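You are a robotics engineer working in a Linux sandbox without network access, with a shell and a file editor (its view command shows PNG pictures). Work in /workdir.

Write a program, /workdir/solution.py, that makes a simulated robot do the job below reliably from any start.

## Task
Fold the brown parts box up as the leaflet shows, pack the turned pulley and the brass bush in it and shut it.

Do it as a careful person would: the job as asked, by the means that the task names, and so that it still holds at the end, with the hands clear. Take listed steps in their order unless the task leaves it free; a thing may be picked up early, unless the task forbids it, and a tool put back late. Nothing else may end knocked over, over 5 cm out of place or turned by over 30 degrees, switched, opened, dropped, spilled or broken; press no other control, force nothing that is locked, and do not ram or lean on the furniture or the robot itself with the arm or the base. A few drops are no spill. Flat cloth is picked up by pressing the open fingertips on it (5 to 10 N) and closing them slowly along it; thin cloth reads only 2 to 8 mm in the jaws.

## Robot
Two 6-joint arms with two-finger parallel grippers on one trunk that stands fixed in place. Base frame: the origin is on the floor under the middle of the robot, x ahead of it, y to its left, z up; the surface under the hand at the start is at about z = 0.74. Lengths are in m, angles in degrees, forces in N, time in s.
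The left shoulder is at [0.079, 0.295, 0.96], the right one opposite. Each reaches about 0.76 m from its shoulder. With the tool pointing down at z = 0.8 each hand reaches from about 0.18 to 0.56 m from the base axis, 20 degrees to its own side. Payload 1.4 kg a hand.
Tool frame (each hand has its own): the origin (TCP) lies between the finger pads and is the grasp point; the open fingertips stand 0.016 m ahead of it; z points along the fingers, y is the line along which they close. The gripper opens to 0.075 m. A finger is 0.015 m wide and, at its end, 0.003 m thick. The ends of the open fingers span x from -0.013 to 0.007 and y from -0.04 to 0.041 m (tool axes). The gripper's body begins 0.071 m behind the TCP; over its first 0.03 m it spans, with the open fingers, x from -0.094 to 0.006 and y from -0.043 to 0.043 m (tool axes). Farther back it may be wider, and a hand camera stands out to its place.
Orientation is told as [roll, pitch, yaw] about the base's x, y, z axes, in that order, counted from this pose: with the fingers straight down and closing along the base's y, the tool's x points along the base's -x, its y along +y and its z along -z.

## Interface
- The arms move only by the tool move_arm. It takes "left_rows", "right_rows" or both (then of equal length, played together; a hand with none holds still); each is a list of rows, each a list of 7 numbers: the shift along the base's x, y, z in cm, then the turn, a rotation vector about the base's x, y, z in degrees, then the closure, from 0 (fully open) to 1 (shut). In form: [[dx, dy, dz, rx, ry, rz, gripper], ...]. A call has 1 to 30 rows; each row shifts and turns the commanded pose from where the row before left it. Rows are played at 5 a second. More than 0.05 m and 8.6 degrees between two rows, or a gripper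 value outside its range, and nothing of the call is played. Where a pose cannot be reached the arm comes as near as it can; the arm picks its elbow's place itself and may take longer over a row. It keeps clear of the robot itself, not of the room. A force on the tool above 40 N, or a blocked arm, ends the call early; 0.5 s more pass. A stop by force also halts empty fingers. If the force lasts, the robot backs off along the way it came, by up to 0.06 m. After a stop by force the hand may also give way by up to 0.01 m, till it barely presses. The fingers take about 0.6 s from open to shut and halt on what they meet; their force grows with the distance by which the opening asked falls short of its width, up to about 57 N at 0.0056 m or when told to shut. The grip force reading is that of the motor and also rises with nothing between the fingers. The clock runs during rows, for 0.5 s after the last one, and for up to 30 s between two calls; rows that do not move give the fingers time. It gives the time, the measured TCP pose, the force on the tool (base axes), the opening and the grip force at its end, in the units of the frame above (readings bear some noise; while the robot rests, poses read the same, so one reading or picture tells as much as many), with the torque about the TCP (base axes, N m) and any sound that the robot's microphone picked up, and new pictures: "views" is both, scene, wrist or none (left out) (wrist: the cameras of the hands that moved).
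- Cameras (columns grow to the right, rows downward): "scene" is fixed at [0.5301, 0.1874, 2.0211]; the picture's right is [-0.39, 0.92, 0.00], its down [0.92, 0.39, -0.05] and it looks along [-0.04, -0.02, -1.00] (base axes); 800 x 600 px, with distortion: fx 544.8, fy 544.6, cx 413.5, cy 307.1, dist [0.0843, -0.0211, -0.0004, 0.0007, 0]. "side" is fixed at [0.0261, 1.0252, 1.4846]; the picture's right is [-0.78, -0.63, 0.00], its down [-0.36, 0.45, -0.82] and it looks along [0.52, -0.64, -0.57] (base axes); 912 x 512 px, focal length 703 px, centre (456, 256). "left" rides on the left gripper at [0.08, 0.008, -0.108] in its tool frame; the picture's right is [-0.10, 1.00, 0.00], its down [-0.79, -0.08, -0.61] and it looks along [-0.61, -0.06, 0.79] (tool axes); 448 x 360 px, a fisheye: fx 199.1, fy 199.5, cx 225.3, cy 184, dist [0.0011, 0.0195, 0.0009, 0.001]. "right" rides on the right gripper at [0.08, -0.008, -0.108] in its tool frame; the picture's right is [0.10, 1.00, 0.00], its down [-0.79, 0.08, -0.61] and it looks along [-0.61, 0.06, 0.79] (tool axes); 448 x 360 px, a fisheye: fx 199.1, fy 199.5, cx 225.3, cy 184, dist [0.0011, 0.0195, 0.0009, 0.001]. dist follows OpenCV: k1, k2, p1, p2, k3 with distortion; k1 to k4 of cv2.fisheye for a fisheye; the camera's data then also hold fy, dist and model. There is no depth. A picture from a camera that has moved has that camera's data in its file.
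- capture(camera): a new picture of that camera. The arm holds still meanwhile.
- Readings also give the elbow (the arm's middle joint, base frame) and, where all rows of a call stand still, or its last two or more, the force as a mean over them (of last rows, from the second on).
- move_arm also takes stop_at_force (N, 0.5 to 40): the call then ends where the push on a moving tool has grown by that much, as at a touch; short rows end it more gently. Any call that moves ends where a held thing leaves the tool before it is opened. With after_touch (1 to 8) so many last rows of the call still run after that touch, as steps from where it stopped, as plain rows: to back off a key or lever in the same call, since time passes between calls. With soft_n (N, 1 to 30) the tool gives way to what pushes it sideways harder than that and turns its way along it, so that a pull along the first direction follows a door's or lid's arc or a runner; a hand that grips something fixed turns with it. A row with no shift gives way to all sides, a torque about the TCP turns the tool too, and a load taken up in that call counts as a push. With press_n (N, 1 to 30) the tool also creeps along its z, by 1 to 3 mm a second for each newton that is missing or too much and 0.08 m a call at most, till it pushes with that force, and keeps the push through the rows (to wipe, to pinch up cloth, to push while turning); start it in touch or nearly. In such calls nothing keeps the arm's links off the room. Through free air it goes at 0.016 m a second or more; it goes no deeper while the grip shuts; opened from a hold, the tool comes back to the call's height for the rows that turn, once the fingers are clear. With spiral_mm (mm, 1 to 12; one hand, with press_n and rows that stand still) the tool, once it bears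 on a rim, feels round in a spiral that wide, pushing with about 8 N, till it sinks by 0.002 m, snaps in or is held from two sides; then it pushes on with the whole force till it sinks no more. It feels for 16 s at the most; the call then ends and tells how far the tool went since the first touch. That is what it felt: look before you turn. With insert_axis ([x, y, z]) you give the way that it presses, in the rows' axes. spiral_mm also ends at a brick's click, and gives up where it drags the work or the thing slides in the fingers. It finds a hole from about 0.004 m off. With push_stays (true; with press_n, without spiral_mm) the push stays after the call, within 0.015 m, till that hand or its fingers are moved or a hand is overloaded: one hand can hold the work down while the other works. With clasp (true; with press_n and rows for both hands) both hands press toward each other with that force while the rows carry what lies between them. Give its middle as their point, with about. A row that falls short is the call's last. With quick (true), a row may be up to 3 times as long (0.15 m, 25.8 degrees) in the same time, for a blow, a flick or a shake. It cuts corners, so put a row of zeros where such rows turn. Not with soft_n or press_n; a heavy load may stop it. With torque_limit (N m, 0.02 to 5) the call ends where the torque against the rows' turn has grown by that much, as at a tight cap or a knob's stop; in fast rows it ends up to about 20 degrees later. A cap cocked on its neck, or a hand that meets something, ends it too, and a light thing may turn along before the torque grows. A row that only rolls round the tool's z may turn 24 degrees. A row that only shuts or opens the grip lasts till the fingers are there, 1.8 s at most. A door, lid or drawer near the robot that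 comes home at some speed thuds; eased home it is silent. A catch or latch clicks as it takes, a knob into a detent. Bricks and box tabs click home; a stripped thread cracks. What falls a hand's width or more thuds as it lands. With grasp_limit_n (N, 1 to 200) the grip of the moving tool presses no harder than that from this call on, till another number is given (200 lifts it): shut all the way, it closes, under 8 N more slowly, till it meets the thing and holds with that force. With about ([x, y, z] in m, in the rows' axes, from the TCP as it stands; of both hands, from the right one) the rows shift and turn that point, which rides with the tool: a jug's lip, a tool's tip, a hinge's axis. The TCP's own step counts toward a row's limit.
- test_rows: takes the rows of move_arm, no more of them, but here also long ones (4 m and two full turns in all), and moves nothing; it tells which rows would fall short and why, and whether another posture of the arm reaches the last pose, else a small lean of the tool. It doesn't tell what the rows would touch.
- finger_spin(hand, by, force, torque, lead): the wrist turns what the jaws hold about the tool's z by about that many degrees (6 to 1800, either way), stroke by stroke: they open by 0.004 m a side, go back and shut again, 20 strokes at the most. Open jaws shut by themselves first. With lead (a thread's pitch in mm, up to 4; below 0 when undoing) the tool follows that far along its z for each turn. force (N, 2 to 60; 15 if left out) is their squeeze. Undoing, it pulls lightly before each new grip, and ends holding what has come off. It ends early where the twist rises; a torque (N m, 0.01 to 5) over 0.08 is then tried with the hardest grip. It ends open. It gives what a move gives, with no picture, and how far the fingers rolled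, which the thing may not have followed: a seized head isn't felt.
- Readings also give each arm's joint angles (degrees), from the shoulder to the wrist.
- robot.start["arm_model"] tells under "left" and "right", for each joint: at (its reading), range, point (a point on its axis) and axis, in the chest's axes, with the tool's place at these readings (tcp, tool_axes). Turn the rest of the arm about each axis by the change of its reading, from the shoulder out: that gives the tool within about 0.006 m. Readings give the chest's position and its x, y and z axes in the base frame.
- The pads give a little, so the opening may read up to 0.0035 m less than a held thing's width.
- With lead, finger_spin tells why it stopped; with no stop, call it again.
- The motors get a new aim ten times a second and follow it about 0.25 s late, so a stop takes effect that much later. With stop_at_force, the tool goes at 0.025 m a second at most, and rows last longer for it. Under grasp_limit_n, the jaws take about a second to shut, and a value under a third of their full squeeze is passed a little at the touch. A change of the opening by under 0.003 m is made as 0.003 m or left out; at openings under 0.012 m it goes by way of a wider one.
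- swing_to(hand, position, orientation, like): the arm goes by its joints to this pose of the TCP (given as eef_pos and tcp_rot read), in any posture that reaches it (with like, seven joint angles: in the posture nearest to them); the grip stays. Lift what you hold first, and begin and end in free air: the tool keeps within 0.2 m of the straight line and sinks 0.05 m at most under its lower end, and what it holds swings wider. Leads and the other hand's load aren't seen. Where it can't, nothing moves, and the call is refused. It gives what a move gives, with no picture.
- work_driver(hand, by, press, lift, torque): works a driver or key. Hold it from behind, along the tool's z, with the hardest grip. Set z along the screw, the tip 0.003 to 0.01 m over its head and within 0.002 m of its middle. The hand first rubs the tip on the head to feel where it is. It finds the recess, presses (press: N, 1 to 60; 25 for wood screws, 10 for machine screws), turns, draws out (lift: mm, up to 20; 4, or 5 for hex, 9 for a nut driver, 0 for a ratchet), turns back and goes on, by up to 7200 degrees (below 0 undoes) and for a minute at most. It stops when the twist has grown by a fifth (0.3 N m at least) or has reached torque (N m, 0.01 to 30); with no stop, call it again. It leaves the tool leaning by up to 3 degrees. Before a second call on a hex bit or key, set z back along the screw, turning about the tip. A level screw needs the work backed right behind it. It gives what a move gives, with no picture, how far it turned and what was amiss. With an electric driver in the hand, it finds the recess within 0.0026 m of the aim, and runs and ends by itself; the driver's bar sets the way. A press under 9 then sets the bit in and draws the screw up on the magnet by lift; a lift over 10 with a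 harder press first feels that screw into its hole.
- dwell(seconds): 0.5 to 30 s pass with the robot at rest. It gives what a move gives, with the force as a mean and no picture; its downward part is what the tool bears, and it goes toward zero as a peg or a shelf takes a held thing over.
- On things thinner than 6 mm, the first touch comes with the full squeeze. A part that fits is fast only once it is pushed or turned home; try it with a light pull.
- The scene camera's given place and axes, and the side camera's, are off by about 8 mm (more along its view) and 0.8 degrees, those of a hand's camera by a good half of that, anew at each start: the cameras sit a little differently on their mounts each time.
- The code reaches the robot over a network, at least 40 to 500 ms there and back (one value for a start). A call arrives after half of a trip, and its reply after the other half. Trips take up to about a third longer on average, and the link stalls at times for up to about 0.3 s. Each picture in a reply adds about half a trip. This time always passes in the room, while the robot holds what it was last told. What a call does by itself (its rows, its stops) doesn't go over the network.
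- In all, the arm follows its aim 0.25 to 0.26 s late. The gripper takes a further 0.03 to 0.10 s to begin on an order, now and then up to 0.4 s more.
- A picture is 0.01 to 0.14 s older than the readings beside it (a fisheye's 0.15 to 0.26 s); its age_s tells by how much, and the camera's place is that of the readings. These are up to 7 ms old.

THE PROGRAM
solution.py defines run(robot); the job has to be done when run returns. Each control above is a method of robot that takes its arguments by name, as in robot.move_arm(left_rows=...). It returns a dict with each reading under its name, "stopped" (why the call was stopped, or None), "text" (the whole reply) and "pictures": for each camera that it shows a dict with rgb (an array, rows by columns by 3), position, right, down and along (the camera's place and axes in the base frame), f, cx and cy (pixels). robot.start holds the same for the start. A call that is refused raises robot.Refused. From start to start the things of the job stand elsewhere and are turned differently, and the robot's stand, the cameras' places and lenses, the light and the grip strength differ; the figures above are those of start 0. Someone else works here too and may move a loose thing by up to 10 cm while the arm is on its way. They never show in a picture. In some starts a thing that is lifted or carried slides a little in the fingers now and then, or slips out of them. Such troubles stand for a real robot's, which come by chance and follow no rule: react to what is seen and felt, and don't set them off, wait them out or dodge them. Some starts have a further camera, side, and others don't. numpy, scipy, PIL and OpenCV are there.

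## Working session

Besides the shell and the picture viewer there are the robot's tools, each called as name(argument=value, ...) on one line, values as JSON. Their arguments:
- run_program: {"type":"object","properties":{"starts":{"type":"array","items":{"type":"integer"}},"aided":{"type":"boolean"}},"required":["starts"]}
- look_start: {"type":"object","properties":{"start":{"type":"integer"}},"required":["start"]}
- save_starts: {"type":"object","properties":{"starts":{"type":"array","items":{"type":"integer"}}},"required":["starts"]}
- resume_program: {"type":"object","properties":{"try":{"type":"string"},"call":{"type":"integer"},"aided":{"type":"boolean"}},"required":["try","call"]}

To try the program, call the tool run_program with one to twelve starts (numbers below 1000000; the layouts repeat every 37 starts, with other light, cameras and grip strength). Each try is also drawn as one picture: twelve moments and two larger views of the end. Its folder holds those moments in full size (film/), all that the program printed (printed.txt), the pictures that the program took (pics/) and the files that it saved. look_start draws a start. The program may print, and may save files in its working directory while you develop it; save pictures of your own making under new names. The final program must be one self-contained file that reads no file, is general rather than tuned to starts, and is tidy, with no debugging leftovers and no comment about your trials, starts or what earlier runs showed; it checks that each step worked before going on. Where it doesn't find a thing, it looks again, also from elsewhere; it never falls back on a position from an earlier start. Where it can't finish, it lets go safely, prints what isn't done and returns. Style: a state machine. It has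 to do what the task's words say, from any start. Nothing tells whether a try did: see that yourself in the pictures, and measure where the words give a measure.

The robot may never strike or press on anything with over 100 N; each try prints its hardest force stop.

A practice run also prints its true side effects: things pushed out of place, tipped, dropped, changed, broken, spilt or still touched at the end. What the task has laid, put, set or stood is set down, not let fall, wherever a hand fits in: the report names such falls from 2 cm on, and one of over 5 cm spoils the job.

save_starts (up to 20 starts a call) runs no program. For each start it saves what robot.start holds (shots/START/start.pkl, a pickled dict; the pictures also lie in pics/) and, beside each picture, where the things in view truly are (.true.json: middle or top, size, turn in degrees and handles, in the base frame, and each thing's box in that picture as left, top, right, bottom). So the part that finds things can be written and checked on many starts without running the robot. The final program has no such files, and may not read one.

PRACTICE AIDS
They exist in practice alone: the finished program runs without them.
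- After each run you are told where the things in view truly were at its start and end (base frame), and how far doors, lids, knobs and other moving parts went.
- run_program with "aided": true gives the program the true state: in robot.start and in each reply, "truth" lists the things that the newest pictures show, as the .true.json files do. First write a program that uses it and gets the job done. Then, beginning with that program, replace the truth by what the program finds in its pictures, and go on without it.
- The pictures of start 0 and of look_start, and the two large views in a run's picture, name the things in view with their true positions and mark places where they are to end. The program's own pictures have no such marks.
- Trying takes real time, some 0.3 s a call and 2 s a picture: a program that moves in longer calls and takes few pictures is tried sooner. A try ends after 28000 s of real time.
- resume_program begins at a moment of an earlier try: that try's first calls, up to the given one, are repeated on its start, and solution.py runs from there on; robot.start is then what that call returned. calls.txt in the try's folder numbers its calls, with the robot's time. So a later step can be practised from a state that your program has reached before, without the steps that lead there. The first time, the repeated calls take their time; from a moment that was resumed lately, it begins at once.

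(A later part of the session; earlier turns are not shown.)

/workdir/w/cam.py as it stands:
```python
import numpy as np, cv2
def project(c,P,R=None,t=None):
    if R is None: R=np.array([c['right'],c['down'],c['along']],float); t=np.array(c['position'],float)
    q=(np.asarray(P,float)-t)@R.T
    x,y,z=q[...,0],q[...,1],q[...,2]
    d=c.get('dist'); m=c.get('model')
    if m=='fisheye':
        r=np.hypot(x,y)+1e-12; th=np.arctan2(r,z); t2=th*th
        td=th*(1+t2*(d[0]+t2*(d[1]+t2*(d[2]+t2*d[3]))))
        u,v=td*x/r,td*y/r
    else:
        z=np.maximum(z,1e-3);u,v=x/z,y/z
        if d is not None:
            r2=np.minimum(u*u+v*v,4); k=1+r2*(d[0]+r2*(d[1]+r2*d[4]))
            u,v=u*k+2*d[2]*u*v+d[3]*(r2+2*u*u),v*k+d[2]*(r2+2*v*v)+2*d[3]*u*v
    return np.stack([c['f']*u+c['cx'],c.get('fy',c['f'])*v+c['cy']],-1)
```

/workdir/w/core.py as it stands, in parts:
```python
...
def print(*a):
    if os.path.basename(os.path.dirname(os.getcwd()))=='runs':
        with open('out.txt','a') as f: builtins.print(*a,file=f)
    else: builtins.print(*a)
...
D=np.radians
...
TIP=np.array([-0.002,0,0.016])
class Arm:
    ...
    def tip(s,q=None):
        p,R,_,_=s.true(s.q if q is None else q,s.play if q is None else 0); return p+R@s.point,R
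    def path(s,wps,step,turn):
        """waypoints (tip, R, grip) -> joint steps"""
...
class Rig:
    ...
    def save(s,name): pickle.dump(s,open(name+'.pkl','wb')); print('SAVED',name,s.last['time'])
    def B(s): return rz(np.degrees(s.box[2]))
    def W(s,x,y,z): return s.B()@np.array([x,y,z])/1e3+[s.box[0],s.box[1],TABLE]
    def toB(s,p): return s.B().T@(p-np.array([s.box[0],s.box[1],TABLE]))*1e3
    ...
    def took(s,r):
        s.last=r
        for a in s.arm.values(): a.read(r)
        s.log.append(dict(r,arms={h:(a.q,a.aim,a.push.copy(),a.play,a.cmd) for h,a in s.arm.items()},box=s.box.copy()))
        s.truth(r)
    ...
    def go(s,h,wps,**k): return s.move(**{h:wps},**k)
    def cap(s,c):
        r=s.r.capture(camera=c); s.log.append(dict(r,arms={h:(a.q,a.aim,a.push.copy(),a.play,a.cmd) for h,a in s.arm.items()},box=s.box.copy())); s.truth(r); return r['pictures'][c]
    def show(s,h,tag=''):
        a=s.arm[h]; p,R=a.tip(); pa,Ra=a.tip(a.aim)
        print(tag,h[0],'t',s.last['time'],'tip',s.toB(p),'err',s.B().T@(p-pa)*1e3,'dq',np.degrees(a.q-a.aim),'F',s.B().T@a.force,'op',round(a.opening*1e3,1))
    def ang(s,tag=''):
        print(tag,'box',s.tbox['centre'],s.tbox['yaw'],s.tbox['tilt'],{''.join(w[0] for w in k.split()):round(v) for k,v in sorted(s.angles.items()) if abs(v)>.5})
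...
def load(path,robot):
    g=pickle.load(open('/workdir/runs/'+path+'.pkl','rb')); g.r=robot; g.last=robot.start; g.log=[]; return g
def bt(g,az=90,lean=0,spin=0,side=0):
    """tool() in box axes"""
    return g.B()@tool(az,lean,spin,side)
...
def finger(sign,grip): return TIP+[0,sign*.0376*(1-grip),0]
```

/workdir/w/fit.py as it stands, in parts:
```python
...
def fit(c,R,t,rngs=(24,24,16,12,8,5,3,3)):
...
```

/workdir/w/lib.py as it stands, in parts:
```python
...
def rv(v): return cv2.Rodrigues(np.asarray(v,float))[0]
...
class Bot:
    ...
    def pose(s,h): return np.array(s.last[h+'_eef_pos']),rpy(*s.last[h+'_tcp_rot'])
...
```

```bash
/workdir/w/o
```

```text
== runs/010_start10
 r t 75.2 tip [60.5 -0.4  1.3] err [ 0.5 -0.4 27.3] dq [-0.3 -3.7 -0.4  4.3 -0.8 -0.1] F [ 5.9  0.6 16.9] op 0.0
lean 8 0.5 45
 l t 79.7 tip [-145.5   -0.2    3.9] err [-41.5  -0.2   3.9] dq [-2.5 -0.4 -0.1  2.   7.8 -2.6] F [-10.5  -1.5   4.8] op 38.4
 box [0.341, 0.069, 0.741] -101.0 0 {'ls': 4}
4.9 l t 80.9 tip [-145.5    0.8    5.2] err [-40.7   0.8  -2.9] dq [-2.3  0.6  0.1  0.9  8.  -2.4] F [-8.1  0.2 -1.6] op 38.6
8.3 l t 82.0 tip [-145.3    0.8    8.4] err [-40.1   0.8  -3.7] dq [-2.2  0.7  0.1  0.8  8.  -2.4] F [-5.2  0.2 -2.6] op 38.6
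11.9 l t 83.1 tip [-145.2    0.6   11.9] err [-39.5   0.6  -4.1] dq [-2.1  0.7  0.1  0.7  7.8 -2.4] F [-5.5 -0.2 -2.8] op 38.6
15.3 l t 84.1 tip [-144.9    0.6   15.2] err [-38.6   0.6  -4.7] dq [-2.1  0.8  0.2  0.6  7.6 -2.3] F [-5.9 -0.2 -2.3] op 38.6
1.9 l t 85.2 tip [-126.4    3.    22.9] err [-19.3   3.   -1.6] dq [-1.   0.3 -0.3  0.5  3.6 -1.7] F [ 0.4 -1.1 -0.4] op 38.1
 box [0.341, 0.069, 0.741] -101.0 0 {'ls': 2}
lean 18 0.5 45
 l t 91.8 tip [-145.7    1.2    1. ] err [-41.7   1.2   1. ] dq [-2.6 -0.7  0.   1.5  7.6 -2.7] F [-10.7   1.3   3.2] op 38.9
 box [0.341, 0.069, 0.741] -101.0 0 {'ls': 1}
3.7 l t 93.0 tip [-145.6    2.3    3.2] err [-40.8   2.3  -4.8] dq [-2.5  0.3 -0.2  0.9  7.7 -2.5] F [-8.3 -0.3  0.1] op 38.9
7.2 l t 94.1 tip [-145.7    1.6    6.3] err [-40.5   1.6  -5.7] dq [-2.4  0.4 -0.3  0.9  7.7 -2.5] F [-7.4  0.2 -1. ] op 38.6
11.4 l t 95.3 tip [-145.5    1.8   10.6] err [-39.8   1.8  -5.4] dq [-2.4  0.4 -0.3  1.   7.6 -2.4] F [-6.   0.5 -1.9] op 38.6
15.2 l t 96.4 tip [-144.8    2.    14. ] err [-38.5   2.   -5.8] dq [-2.2  0.4 -0.3  0.8  7.4 -2.3] F [-5.6 -0.3 -1.7] op 38.6
18.7 l t 97.5 tip [-144.     1.9   17.7] err [-36.9   1.9  -6.8] dq [-2.1  0.5 -0.   0.3  7.2 -2.1] F [-6.5 -0.8 -2.6] op 38.6
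24.4 l t 98.5 tip [-142.3    1.8   23. ] err [-34.3   1.8  -6. ] dq [-2.   0.3  0.1  0.2  6.6 -2.1] F [-5.6 -0.7 -3.6] op 38.6
34.3 l t 99.8 tip [-137.7    1.6   31.7] err [-28.2   1.6  -5.6] dq [-1.7  0.3  0.2  0.1  5.2 -1.8] F [-4.7  0.  -1.1] op 38.4
43.0 l t 101.1 tip [-133.     1.4   38.8] err [-22.8   1.4  -5.6] dq [-1.6  0.4  0.1 -0.   3.7 -1.7] F [-3.6  0.3 -2.2] op 38.4
 box [0.341, 0.069, 0.741] -101.0 0 {'ls': 17}
 box [0.341, 0.069, 0.741] -101.0 0 {'ls': 17}
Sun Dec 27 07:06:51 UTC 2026
```

```bash
cd /workdir
cat >> w/core.py <<'E'
# name: parent, pivot (x,y), axis
HINGE={'ls':('',(-91.5,0),(0,1)),'rs':('',(91.5,0),(0,-1)),'lfe':('ls',(0,-58.3),(-1,0)),'rfe':('rs',(0,-58.3),(-1,0)),'lbe':('ls',(0,58.3),(1,0)),'rbe':('rs',(0,58.3),(1,0)),
 'fw':('',(0,-61.5),(-1,0)),'wt':('fw',(0,-119.6),(-1,0)),'iw':('wt',(0,-126.4),(-1,0)),'bw':('',(0,61.5),(1,0)),'l':('bw',(0,119.6),(1,0)),'llw':('l',(-87,0),(0,1)),'rlw':('l',(87,0),(0,-1)),'lf':('l',(0,232.5),(1,0))}
def on(n,P,A):
    P=np.array(P,float)
    while n:
        par,pv,ax=HINGE[n]; o=np.array([*pv,1.5]); P=(P-o)@rv(np.array([*ax,0.])*D(A.get(n,0))).T+o; n=par
    return P
def A(g): return {''.join(w[0] for w in k.split()):v for k,v in g.angles.items()}
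def angle_at(n,p,r0,ang):
    """hinge angle at which a point lying like r0 on panel n points at p"""
    th=np.arange(0,200,.25); P=np.array([on(n,r0,dict(ang,**{n:t})) for t in th]); return th[np.argmin(np.linalg.norm(P-p,axis=1))]
def lift(g,h,sx,pen=45,top=52):
    a=g.arm[h]; R=bt(g,90,0,0,18*sx); a.point=finger(-sx,.5); n='lr'[sx>0]+'s'
    g.go(h,[(g.W(sx*160,0,40),R,.5),(g.W(sx*158,0,8),R,.5,.01),(g.W(sx*155,0,0),R,.5,.004),(g.W(sx*(149-pen),0,0),R,.5,.006)]+[(g.W(sx*(91.5+58*np.cos(D(th))-pen*np.cos(D(th))**2),0,58*np.sin(D(th))),R,.5,.004) for th in range(4,top+1,4)]); g.show(h,A(g)[n])
    g.go(h,[(g.W(sx*165,0,42),R,.5,.01),(g.W(sx*165,0,15),R,1,.015)]); g.ang('lifted')
def fold(g,h,n,r0,R,th0,th1,ang,grip=1,rest=1):
    ths=np.linspace(th0,th1,int(abs(th1-th0)/8)+2)
    g.go(h,[(g.W(*on(n,r0,dict(ang,**{n:t}))),R(t) if callable(R) else R,grip,.01) for t in ths],rest=rest)
    print('  fold',n,'aim',th1,'implied',angle_at(n,g.toB(g.arm[h].tip()[0]),r0,ang),'true',A(g).get(n),'F',g.B().T@g.arm[h].force)
E
cat > solution.py <<'E'
import sys,os
sys.path.insert(0,'/workdir/w')
from core import *
def run(robot):
    g=load('008_start10/pressed',robot); a=g.arm['left']
    g.go('right',[(g.W(60,0,-26),None,1,.005)],rest=1); g.show('right')
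    lift(g,'left',-1)
    a.point=TIP; R=bt(g,90,0,0,-25); r0=(-91.5-42,0,-1.5)
    g.go('left',[(g.W(-150,0,12),R,1,.01)]); t0=20
    for t in (70,90,105,115,122):
        fold(g,'left','ls',r0,R,t0,t,{}); t0=t-45; fold(g,'left','ls',r0,R,t,t0,{})
        if t==105:
            for i in range(2): g.took(robot.dwell(seconds=8)); g.ang()
    g.go('left',[(g.W(-130,0,90),R,1)],rest=2,views='wrist'); g.ang(); g.save('ls')
    g.cap('side');g.ang()
E
```

```text
(no output)
```

resume_program(try="008_start10", call=22, aided=true)

```text
start 10: the program ran to its end; ended at 130 s after 19 calls; force stops 0; side effects: pk box is still touched; picture: runs/011_start10/film.png
truly, at the start (base frame, m): brown parts box middle [0.341, 0.069, 0.741], turned -101.0 degrees; turned pulley middle [0.417, -0.137, 0.748], turned 157.0 degrees; brown parts box inside top [0.343, 0.068, 0.743], turned -101.0 degrees; brass bush middle [0.46, -0.23, 0.749], turned 157.0 degrees; brown parts box right back ear middle [0.405, -0.066, 0.741], turned to 0.0 degrees (shut 90.0, open 0.0); brown parts box right side middle [0.319, -0.05, 0.741], turned to -0.0 degrees (shut 90.0, open 0.0); brown parts box front wall middle [0.252, 0.085, 0.741], turned to -0.0 degrees (shut 90.0, open 0.0); brown parts box left side middle [0.364, 0.187, 0.741], turned to -0.0 degrees (shut 90.0, open 0.0); brown parts box wall top middle [0.22, 0.091, 0.741], turned to -0.0 degrees (shut 90.0, open 0.0); brown parts box left front ear middle [0.277, 0.203, 0.741], turned to -0.0 degrees (shut 90.0, open 0.0); brown parts box right lid wing middle [0.498, -0.07, 0.741], turned to 0.0 degrees (shut 90.0, open 0.0); brown parts box right front ear middle [0.233, -0.034, 0.741],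 turned to -0.0 degrees (shut 90.0, open 0.0); brown parts box back wall middle [0.431, 0.052, 0.741], turned to -0.0 degrees (shut 90.0, open 0.0); brown parts box inner wall middle [0.189, 0.097, 0.741], turned to -0.0 degrees (shut 90.0, open 0.0); brown parts box left back ear middle [0.45, 0.171, 0.741], turned to 0.0 degrees (shut 90.0, open 0.0); brown parts box lid middle [0.515, 0.036, 0.741], turned to -0.0 degrees (shut 90.0, open 0.0)
truly, at the end (base frame, m): brown parts box middle [0.342, 0.071, 0.741], turned -101.0 degrees; turned pulley middle [0.417, -0.137, 0.748], turned 157.0 degrees; brown parts box inside top [0.343, 0.07, 0.743], turned -101.0 degrees; brass bush middle [0.46, -0.23, 0.749], turned 157.0 degrees; brown parts box right side middle [0.319, -0.048, 0.742], turned to 0.1 degrees (shut 90.0, open 0.0); brown parts box right front ear middle [0.233, -0.032, 0.742], turned to 0.0 degrees (shut 90.0, open 0.0); brown parts box right back ear middle [0.405, -0.064, 0.742], turned to 0.1 degrees (shut 90.0, open 0.0); brown parts box left side middle [0.364, 0.189, 0.742], turned to 0.0 degrees (shut 90.0, open 0.0); brown parts box front wall middle [0.252, 0.087, 0.742], turned to 0.0 degrees (shut 90.0, open 0.0); brown parts box back wall middle [0.431, 0.054, 0.741], turned to 0.0 degrees (shut 90.0, open 0.0); brown parts box left back ear middle [0.45, 0.173, 0.742], turned to 0.1 degrees (shut 90.0, open 0.0); brown parts box left front ear middle [0.278, 0.205, 0.742], turned to 0.0 degrees (shut 90.0, open 0.0); brown parts box wall top middle [0.22, 0.093, 0.742], turned to -0.0 degrees (shut 90.0, open 0.0); brown parts box inner wall middle [0.189, 0.099, 0.742], turned to -0.0 degrees (shut 90.0, open 0.0); brown parts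 box right lid wing middle [0.498, -0.069, 0.741], turned to 0.0 degrees (shut 90.0, open 0.0); brown parts box lid middle [0.515, 0.038, 0.742], turned to -0.0 degrees (shut 90.0, open 0.0)
truly, parts that move: brown parts box right back ear turns from 90 (shut) to 0 (open) degrees: 0 at the start, 0 to 0.1 on the way, 0.1 at the end; brown parts box right side turns from 90 (shut) to 0 (open) degrees: -0 at the start, -0 to 0.1 on the way, 0.1 at the end; brown parts box front wall turns from 90 (shut) to 0 (open) degrees: -0 at the start, -0 to -0 on the way, 0 at the end; brown parts box left side turns from 90 (shut) to 0 (open) degrees: -0 at the start, -0 to -0 on the way, 0 at the end; brown parts box wall top turns from 90 (shut) to 0 (open) degrees: -0 at the start, -0 to -0 on the way, -0 at the end; brown parts box left front ear turns from 90 (shut) to 0 (open) degrees: -0 at the start, -0 to -0 on the way, 0 at the end; brown parts box right lid wing turns from 90 (shut) to 0 (open) degrees: 0 at the start, 0 to 0 on the way, 0 at the end; brown parts box right front ear turns from 90 (shut) to 0 (open) degrees: -0 at the start, -0 to -0 on the way, 0 at the end
```

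```bash
/workdir/w/o
```

```text
== runs/011_start10
 r t 75.2 tip [60.5 -0.4  1.3] err [ 0.5 -0.4 27.3] dq [-0.3 -3.7 -0.4  4.3 -0.8 -0.1] F [ 5.9  0.6 16.9] op 0.0
0.0 l t 82.7 tip [-116.4    2.3   43.5] err [-6.2  2.3 -2.2] dq [-0.5  0.4 -0.3  0.1  0.8 -1.1] F [-0.9 -0.3 -1. ] op 38.1
lifted box [0.341, 0.069, 0.741] -101.0 0 {}
  fold ls aim 70 implied 67.0 true 0.0 F [-0.8  1.5 -0.3]
  fold ls aim 25 implied 25.5 true 0.0 F [ 0.9 -0.5  1.6]
  fold ls aim 90 implied 86.5 true 0.0 F [-0.4  1.8 -0.6]
  fold ls aim 45 implied 43.5 true 0.0 F [-0.5 -1.4  0.2]
  fold ls aim 105 implied 102.5 true 0.0 F [-0.6  0.7 -0.5]
  fold ls aim 60 implied 59.5 true 0.0 F [ 0.7 -1.6  1.4]
 box [0.341, 0.07, 0.741] -101.0 0 {}
 box [0.341, 0.07, 0.741] -101.0 0 {}
  fold ls aim 115 implied 112.5 true 0.0 F [1.2 0.2 0.7]
  fold ls aim 70 implied 71.0 true 0.0 F [ 1.  -1.9 -0.6]
  fold ls aim 122 implied 119.5 true 0.0 F [0.5 0.4 0.2]
  fold ls aim 77 implied 77.0 true 0.0 F [ 1.2 -2.   0.8]
 box [0.342, 0.071, 0.741] -101.0 0 {}
SAVED ls 129.3
 box [0.342, 0.071, 0.741] -101.0 0 {}
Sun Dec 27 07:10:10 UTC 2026
```

```bash
cd /workdir; echo ------; cat w/core.py; echo ------; cat solution.py; ls runs | tail -20
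```

```text
------
import numpy as np, cv2, pickle
from lib import rv,rx,ry,rz,rpy,R0,to_rpy,IDX
from cam import project
from fit import fit,camR,draw
np.set_printoptions(precision=1,suppress=True,linewidth=200)
SIDES=('left','right'); TABLE=0.74
import builtins,os
def print(*a):
    if os.path.basename(os.path.dirname(os.getcwd()))=='runs':
        with open('out.txt','a') as f: builtins.print(*a,file=f)
    else: builtins.print(*a)
def vr(R):
    w=np.array([R[2,1]-R[1,2],R[0,2]-R[2,0],R[1,0]-R[0,1]])/2; s=np.linalg.norm(w)
    if s<1e-3 and np.trace(R)<0: return cv2.Rodrigues(R)[0].ravel()
    return w*np.arctan2(s,(np.trace(R)-1)/2)/s if s>1e-12 else w
def cross(a,b): return np.stack([a[...,1]*b[...,2]-a[...,2]*b[...,1],a[...,2]*b[...,0]-a[...,0]*b[...,2],a[...,0]*b[...,1]-a[...,1]*b[...,0]],-1)
def skew(v): return np.array([[0,-v[2],v[1]],[v[2],0,-v[0]],[-v[1],v[0],0]])
D=np.radians
# offsets 6, sag 3, backlash 6, camera turn 3, camera shift 3, base tilt 2, base shift 3, links 2
PRIOR=np.r_[D([1,1,1,2,2,2]),D([.1,.15,.6]),D([.1]*6),D([.45]*3),[.002,.002,.004],D([.6,.6]),[.002]*3,[.0015]*2]
MEAN=np.r_[np.zeros(6),D([.03,0,.4]),D([-.15,-.05,-.03,-.06,-.1,-.08]),np.zeros(13)]
NP=len(PRIOR)
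TIP=np.array([-0.002,0,0.016])
class Arm:
    point=TIP
    def __init__(s,side,start):
        m=start['arm_model'][side]; chest=np.array([0,0,0.96]); s.side=side
        s.at=D(np.array(m['at'])[IDX]); s.rng=D(np.array(m['range'])[IDX])
        s.pt=np.array(m['point'])[IDX]+chest; s.ax=np.array(m['axis'])[IDX]; s.ax/=np.linalg.norm(s.ax,axis=1)[:,None]
        s.p=np.array(m['tcp'])+chest; u,_,v=np.linalg.svd(np.array(m['tool_axes']).T); s.R=u@v
        s.th=MEAN.copy(); s.play=np.zeros(6); s.q=s.at.copy(); s.grip=0.
        s.read(start); s.aim=s.q.copy(); s.push=np.zeros(6); s.cmd=(np.array(start[side+'_eef_pos']),rpy(*start[side+'_tcp_rot']))
        c=start['pictures'][side]; p,R=s.cmd
        s.camR=R.T@camR(c).T; s.camp=R.T@(c['position']-p)
        s.band=D([.35,1.2,.8,.75,.75,.62]); s.bias=D([.1,.15,.1,0,0,.1])
    def chain(s,q):
        R=np.eye(3);t=np.zeros(3);A=np.empty((6,3));P=np.empty((6,3))
        for i in range(6):
            A[i]=R@s.ax[i];P[i]=R@s.pt[i]+t
            R=R@rv(s.ax[i]*(q[i]-s.at[i])); t=P[i]-R@s.pt[i]
        return R@s.p+t,R@s.R,A,P
    @staticmethod
    def weight(R,A,P):
        c=np.array([(P[1]+P[2])/2,(P[2]+P[3])/2,P[4],P[5]+R[:,2]*.02]); m=np.array([1.2,1.,.45,1.1])*9.8
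        return np.array([A[i]@(m[i-1:,None]*np.c_[P[i,1]-c[i-1:,1],c[i-1:,0]-P[i,0],np.zeros(5-i)]).sum(0) for i in (1,2,3)])
    def true(s,q,play=0,th=None):
        th=s.th if th is None else th
        _,R,A,P=s.chain(q); d=th[:6]+th[9:15]*play; d[1:4]+=th[6:9]*s.weight(R,A,P)
        p,R,A,P=s.chain(q+d)
        p=p+th[26]*(P[2]-P[1])/.264+th[27]*(P[3]-P[2])/.252
        B=rv([th[21],th[22],0])
        return B@(p-P[0])+P[0]+th[23:26],B@R,A,P
    def camera(s,q,play,th=None):
        th=s.th if th is None else th
        p,R,_,_=s.true(q,play,th)
        return p+R@(s.camp+th[18:21]),R@s.camR@rv(th[15:18])
    def solve(s,p,R,q,model=None,n=40):
        model=model or s.true; q=q.copy()
        for _ in range(n):
            pp,RR,A,P=model(q); e=np.r_[p-pp,.2*vr(R@RR.T)]
            if e@e<1e-9: break
            J=np.vstack([cross(A,pp-P).T,.2*A.T])
            d=J.T@np.linalg.solve(J@J.T+2e-5*np.eye(6),e)
            q=np.clip(q+d*min(1,.4/np.abs(d).max()),s.rng[:,0]+.02,s.rng[:,1]-.02)
        return q,np.sqrt(e@e)
    def read(s,r):
        q=D(np.array(r[s.side+'_joint angles'])[IDX])
        q2,e=s.solve(np.array(r[s.side+'_eef_pos']),rpy(*r[s.side+'_tcp_rot']),q,s.chain,5)
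        if np.abs(q2-q).max()<.02: q=q2
        s.play=np.clip(s.play+(q-s.q)/D(.25),-1,1); s.q=q
        s.force=np.array(r[s.side+'_contact_force']); s.opening=r[s.side+'_opening']
    def tip(s,q=None):
        p,R,_,_=s.true(s.q if q is None else q,s.play if q is None else 0); return p+R@s.point,R
    def path(s,wps,step,turn):
        """waypoints (tip, R, grip) -> joint steps"""
        q=s.aim; p,R=s.tip(q); g=s.grip; out=[]
        for wp in wps:
            p1,R1,g1=wp[:3]; st=wp[3] if len(wp)>3 else step
            p1=p if p1 is None else np.array(p1,float); R1=R if R1 is None else R1; g=g if g1 is None else g1
            w=vr(R1@R.T); n=int(max(1,np.ceil(np.linalg.norm(p1-p)/st-.01),np.ceil(np.linalg.norm(w)/D(turn)-.01)))
            for k in range(1,n+1):
                Rk=rv(w*k/n)@R; q,e=s.solve(p+(p1-p)*k/n-Rk@s.point,Rk,q)
                if e>.002 and k==n: print('!! reach',s.side,'%.1f'%(e*1e3),np.degrees(q))
                out.append((q,g))
            p,R=p1,R1
        return out
    def row(s,q,g,ff=1):
        s.push=np.clip(s.push+(q-s.aim)/D(.1),-1,1)*ff; s.aim=q; s.grip=g
        p,R,_,_=s.chain(q+s.push*s.band-s.bias)
        r=np.r_[(p-s.cmd[0])*100,np.degrees(vr(R@s.cmd[1].T))]; s.cmd=(p,R)
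        return r
class Rig:
    def __init__(s,robot):
        s.r=robot; s.last=robot.start; s.arm={h:Arm(h,robot.start) for h in SIDES}; s.log=[]
        s.P=np.diag(np.r_[PRIOR,PRIOR,.02,.02,.05]**2); s.box=np.zeros(3); s.angles={}
    def __getstate__(s): return {k:v for k,v in s.__dict__.items() if k not in('r','log','last')}
    def save(s,name): pickle.dump(s,open(name+'.pkl','wb')); print('SAVED',name,s.last['time'])
    def B(s): return rz(np.degrees(s.box[2]))
    def W(s,x,y,z): return s.B()@np.array([x,y,z])/1e3+[s.box[0],s.box[1],TABLE]
    def toB(s,p): return s.B().T@(p-np.array([s.box[0],s.box[1],TABLE]))*1e3
    def play(s,paths,rest=0,views='none',ff=1,**k):
        n=max(len(p) for p in paths.values())+rest; rows={h:[] for h in paths}
        for i in range(n):
            st={h:p[min(i,len(p)-1)] for h,p in paths.items()}
            r={h:s.arm[h].row(*st[h],ff) for h in paths}
            m=int(max(1,*[np.ceil(max(np.linalg.norm(v[:3])/4.9,np.linalg.norm(v[3:])/8.5)) for v in r.values()]))
            for h in paths: rows[h]+=[[*map(float,r[h]/m),float(st[h][1])]]*m
        n=len(next(iter(rows.values())))
        for i in range(0,n,30):
            s.took(s.r.move_arm(**{h+'_rows':r[i:i+30] for h,r in rows.items()},views=views if i+30>=n else 'none',**k))
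            extra=[l for l in s.last['text'].split('\n') if not any(l.startswith(x) for x in('time','left_','right_','chest','left joints','right joints'))]
            if extra: print('   >>',s.last['time'],extra)
            if s.last['stopped']:
                print('STOP',s.last['stopped'])
                for h in paths:
                    a=s.arm[h]; a.aim=a.q.copy(); a.cmd=a.chain(a.q)[:2]; a.push[:]=0
                break
        return s.last
    def took(s,r):
        s.last=r
        for a in s.arm.values(): a.read(r)
        s.log.append(dict(r,arms={h:(a.q,a.aim,a.push.copy(),a.play,a.cmd) for h,a in s.arm.items()},box=s.box.copy()))
        s.truth(r)
    def truth(s,r):
        for t in r.get('truth',[]):
            n=t['name'].replace('brown parts box','').strip()
            if 'now' in t: s.angles[n]=t['now']
            elif n=='': s.tbox=t
    def move(s,left=None,right=None,step=.03,turn=7,**k):
        return s.play({h:s.arm[h].path(w,step,turn) for h,w in(('left',left),('right',right)) if w},**k)
    def go(s,h,wps,**k): return s.move(**{h:wps},**k)
    def cap(s,c):
        r=s.r.capture(camera=c); s.log.append(dict(r,arms={h:(a.q,a.aim,a.push.copy(),a.play,a.cmd) for h,a in s.arm.items()},box=s.box.copy())); s.truth(r); return r['pictures'][c]
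    def show(s,h,tag=''):
        a=s.arm[h]; p,R=a.tip(); pa,Ra=a.tip(a.aim)
        print(tag,h[0],'t',s.last['time'],'tip',s.toB(p),'err',s.B().T@(p-pa)*1e3,'dq',np.degrees(a.q-a.aim),'F',s.B().T@a.force,'op',round(a.opening*1e3,1))
    def ang(s,tag=''):
        print(tag,'box',s.tbox['centre'],s.tbox['yaw'],s.tbox['tilt'],{''.join(w[0] for w in k.split()):round(v) for k,v in sorted(s.angles.items()) if abs(v)>.5})
    def predict(s,h,x):
        a=s.arm[h]; i=SIDES.index(h)*NP; t,R=a.camera(a.q,a.play,x[i:i+NP]); B=rz(np.degrees(x[-1]))
        return B.T@(t-[x[-3],x[-2],TABLE]),B.T@R
    def see(s,h,c,quiet=False):
        a=s.arm[h]; x=np.r_[s.arm['left'].th,s.arm['right'].th,s.box]
        t,R=s.predict(h,x); Rm,tm,info=fit(c,R.T,t); Rm=Rm.T
        if len(info['r'])<80 or np.median(np.abs(info['r']))>.4: print('bad fit',len(info['r'])); return False
        i=SIDES.index(h)*NP; idx=[*range(i,i+NP),-3,-2,-1]; H=np.zeros((6,len(x)))
        for k in idx:
            d=np.zeros(len(x)); d[k]=1e-5; t1,R1=s.predict(h,x+d); H[:,k]=np.r_[t1-t,vr(R.T@R1)]/1e-5
        e=np.r_[tm-t,vr(R.T@Rm)]; Jq=H[:,i:i+6]
        N=info['cov']*4+Jq@Jq.T*D(.06)**2+np.diag([3e-4]*3+[D(.05)]*3)**2
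        S=H@s.P@H.T+N; K=s.P@H.T@np.linalg.inv(S); x=x+K@e; s.P=s.P-K@S@K.T
        s.arm['left'].th,s.arm['right'].th,s.box=x[:NP],x[NP:2*NP],x[-3:]
        p=s.toB(a.tip()[0])/1e3
        if not quiet: print('see',h[0],len(info['r']),'innov at tip',(e[:3]+np.cross(R@e[3:],p-t))*1e3,np.degrees(e[3:]),'chi %.1f'%(e@np.linalg.solve(S,e)))
        return True
def tool(az,lean=0,spin=0,side=0):
    """fingers down, leaning so that they point `lean` deg toward azimuth az; spin about own z"""
    return rz(az)@rx(side)@ry(-lean)@rz(spin)@R0
def calibrate(g,h,n=8):
    a=g.arm[h]; sg=1 if h=='left' else -1
    V=[(0,0,.12,0,0,0),(-.04,.05,.07,-20,50,15),(-.04,-.05,.07,20,70,-15),(.03,.0,.05,25,-20,20),(.0,.05,.06,-10,-70,-20),(-.06,-.04,.04,15,-50,0),(0,0,.04,30,0,-20),(-.03,0,.03,0,20,20)]
    for dx,dy,z,lean,spin,side in V[:n]:
        p=np.array([g.box[0]+dx,g.box[1]+dy+sg*.03,TABLE+z]); az=np.degrees(np.arctan2(p[1]-sg*.3,p[0]-.06))
        r=g.go(h,[(p,tool(az,lean,spin,side),0)],rest=3,views='wrist'); g.see(h,r['pictures'][h]); g.show(h)
def park(g,h,grip=None):
    sg=1 if h=='left' else -1; p,R=g.arm[h].tip(g.arm[h].aim)
    g.go(h,[([p[0],p[1],max(p[2],.88)],None,None),([.27,sg*.3,.92],tool(0),grip)])
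def load(path,robot):
    g=pickle.load(open('/workdir/runs/'+path+'.pkl','rb')); g.r=robot; g.last=robot.start; g.log=[]; return g
def bt(g,az=90,lean=0,spin=0,side=0):
    """tool() in box axes"""
    return g.B()@tool(az,lean,spin,side)
def press(g,h,x,y,R,depth=12,z=3):
    g.go(h,[(g.W(x,y,z+40),R,1),(g.W(x,y,z+3),R,1,.012),(g.W(x,y,z-depth),R,1,.005)],rest=1); g.show(h,'press')

def finger(sign,grip): return TIP+[0,sign*.0376*(1-grip),0]
# name: parent, pivot (x,y), axis
HINGE={'ls':('',(-91.5,0),(0,1)),'rs':('',(91.5,0),(0,-1)),'lfe':('ls',(0,-58.3),(-1,0)),'rfe':('rs',(0,-58.3),(-1,0)),'lbe':('ls',(0,58.3),(1,0)),'rbe':('rs',(0,58.3),(1,0)),
 'fw':('',(0,-61.5),(-1,0)),'wt':('fw',(0,-119.6),(-1,0)),'iw':('wt',(0,-126.4),(-1,0)),'bw':('',(0,61.5),(1,0)),'l':('bw',(0,119.6),(1,0)),'llw':('l',(-87,0),(0,1)),'rlw':('l',(87,0),(0,-1)),'lf':('l',(0,232.5),(1,0))}
def on(n,P,A):
    P=np.array(P,float)
    while n:
        par,pv,ax=HINGE[n]; o=np.array([*pv,1.5]); P=(P-o)@rv(np.array([*ax,0.])*D(A.get(n,0))).T+o; n=par
    return P
def A(g): return {''.join(w[0] for w in k.split()):v for k,v in g.angles.items()}
def angle_at(n,p,r0,ang):
    """hinge angle at which a point lying like r0 on panel n points at p"""
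    th=np.arange(0,200,.25); P=np.array([on(n,r0,dict(ang,**{n:t})) for t in th]); return th[np.argmin(np.linalg.norm(P-p,axis=1))]
def lift(g,h,sx,pen=45,top=52):
    a=g.arm[h]; R=bt(g,90,0,0,18*sx); a.point=finger(-sx,.5); n='lr'[sx>0]+'s'
    g.go(h,[(g.W(sx*160,0,40),R,.5),(g.W(sx*158,0,8),R,.5,.01),(g.W(sx*155,0,0),R,.5,.004),(g.W(sx*(149-pen),0,0),R,.5,.006)]+[(g.W(sx*(91.5+58*np.cos(D(th))-pen*np.cos(D(th))**2),0,58*np.sin(D(th))),R,.5,.004) for th in range(4,top+1,4)]); g.show(h,A(g)[n])
    g.go(h,[(g.W(sx*165,0,42),R,.5,.01),(g.W(sx*165,0,15),R,1,.015)]); g.ang('lifted')
def fold(g,h,n,r0,R,th0,th1,ang,grip=1,rest=1):
    ths=np.linspace(th0,th1,int(abs(th1-th0)/8)+2)
    g.go(h,[(g.W(*on(n,r0,dict(ang,**{n:t}))),R(t) if callable(R) else R,grip,.01) for t in ths],rest=rest)
    print('  fold',n,'aim',th1,'implied',angle_at(n,g.toB(g.arm[h].tip()[0]),r0,ang),'true',A(g).get(n),'F',g.B().T@g.arm[h].force)
------
import sys,os
sys.path.insert(0,'/workdir/w')
from core import *
def run(robot):
    g=load('008_start10/pressed',robot); a=g.arm['left']
    g.go('right',[(g.W(60,0,-26),None,1,.005)],rest=1); g.show('right')
    lift(g,'left',-1)
    a.point=TIP; R=bt(g,90,0,0,-25); r0=(-91.5-42,0,-1.5)
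    g.go('left',[(g.W(-150,0,12),R,1,.01)]); t0=20
    for t in (70,90,105,115,122):
        fold(g,'left','ls',r0,R,t0,t,{}); t0=t-45; fold(g,'left','ls',r0,R,t,t0,{})
        if t==105:
            for i in range(2): g.took(robot.dwell(seconds=8)); g.ang()
    g.go('left',[(g.W(-130,0,90),R,1)],rest=2,views='wrist'); g.ang(); g.save('ls')
    g.cap('side');g.ang()
003_start0
004_start10
005_start10
006_start0
007_start10
008_start10
009_start10
010_start10
011_start10
```

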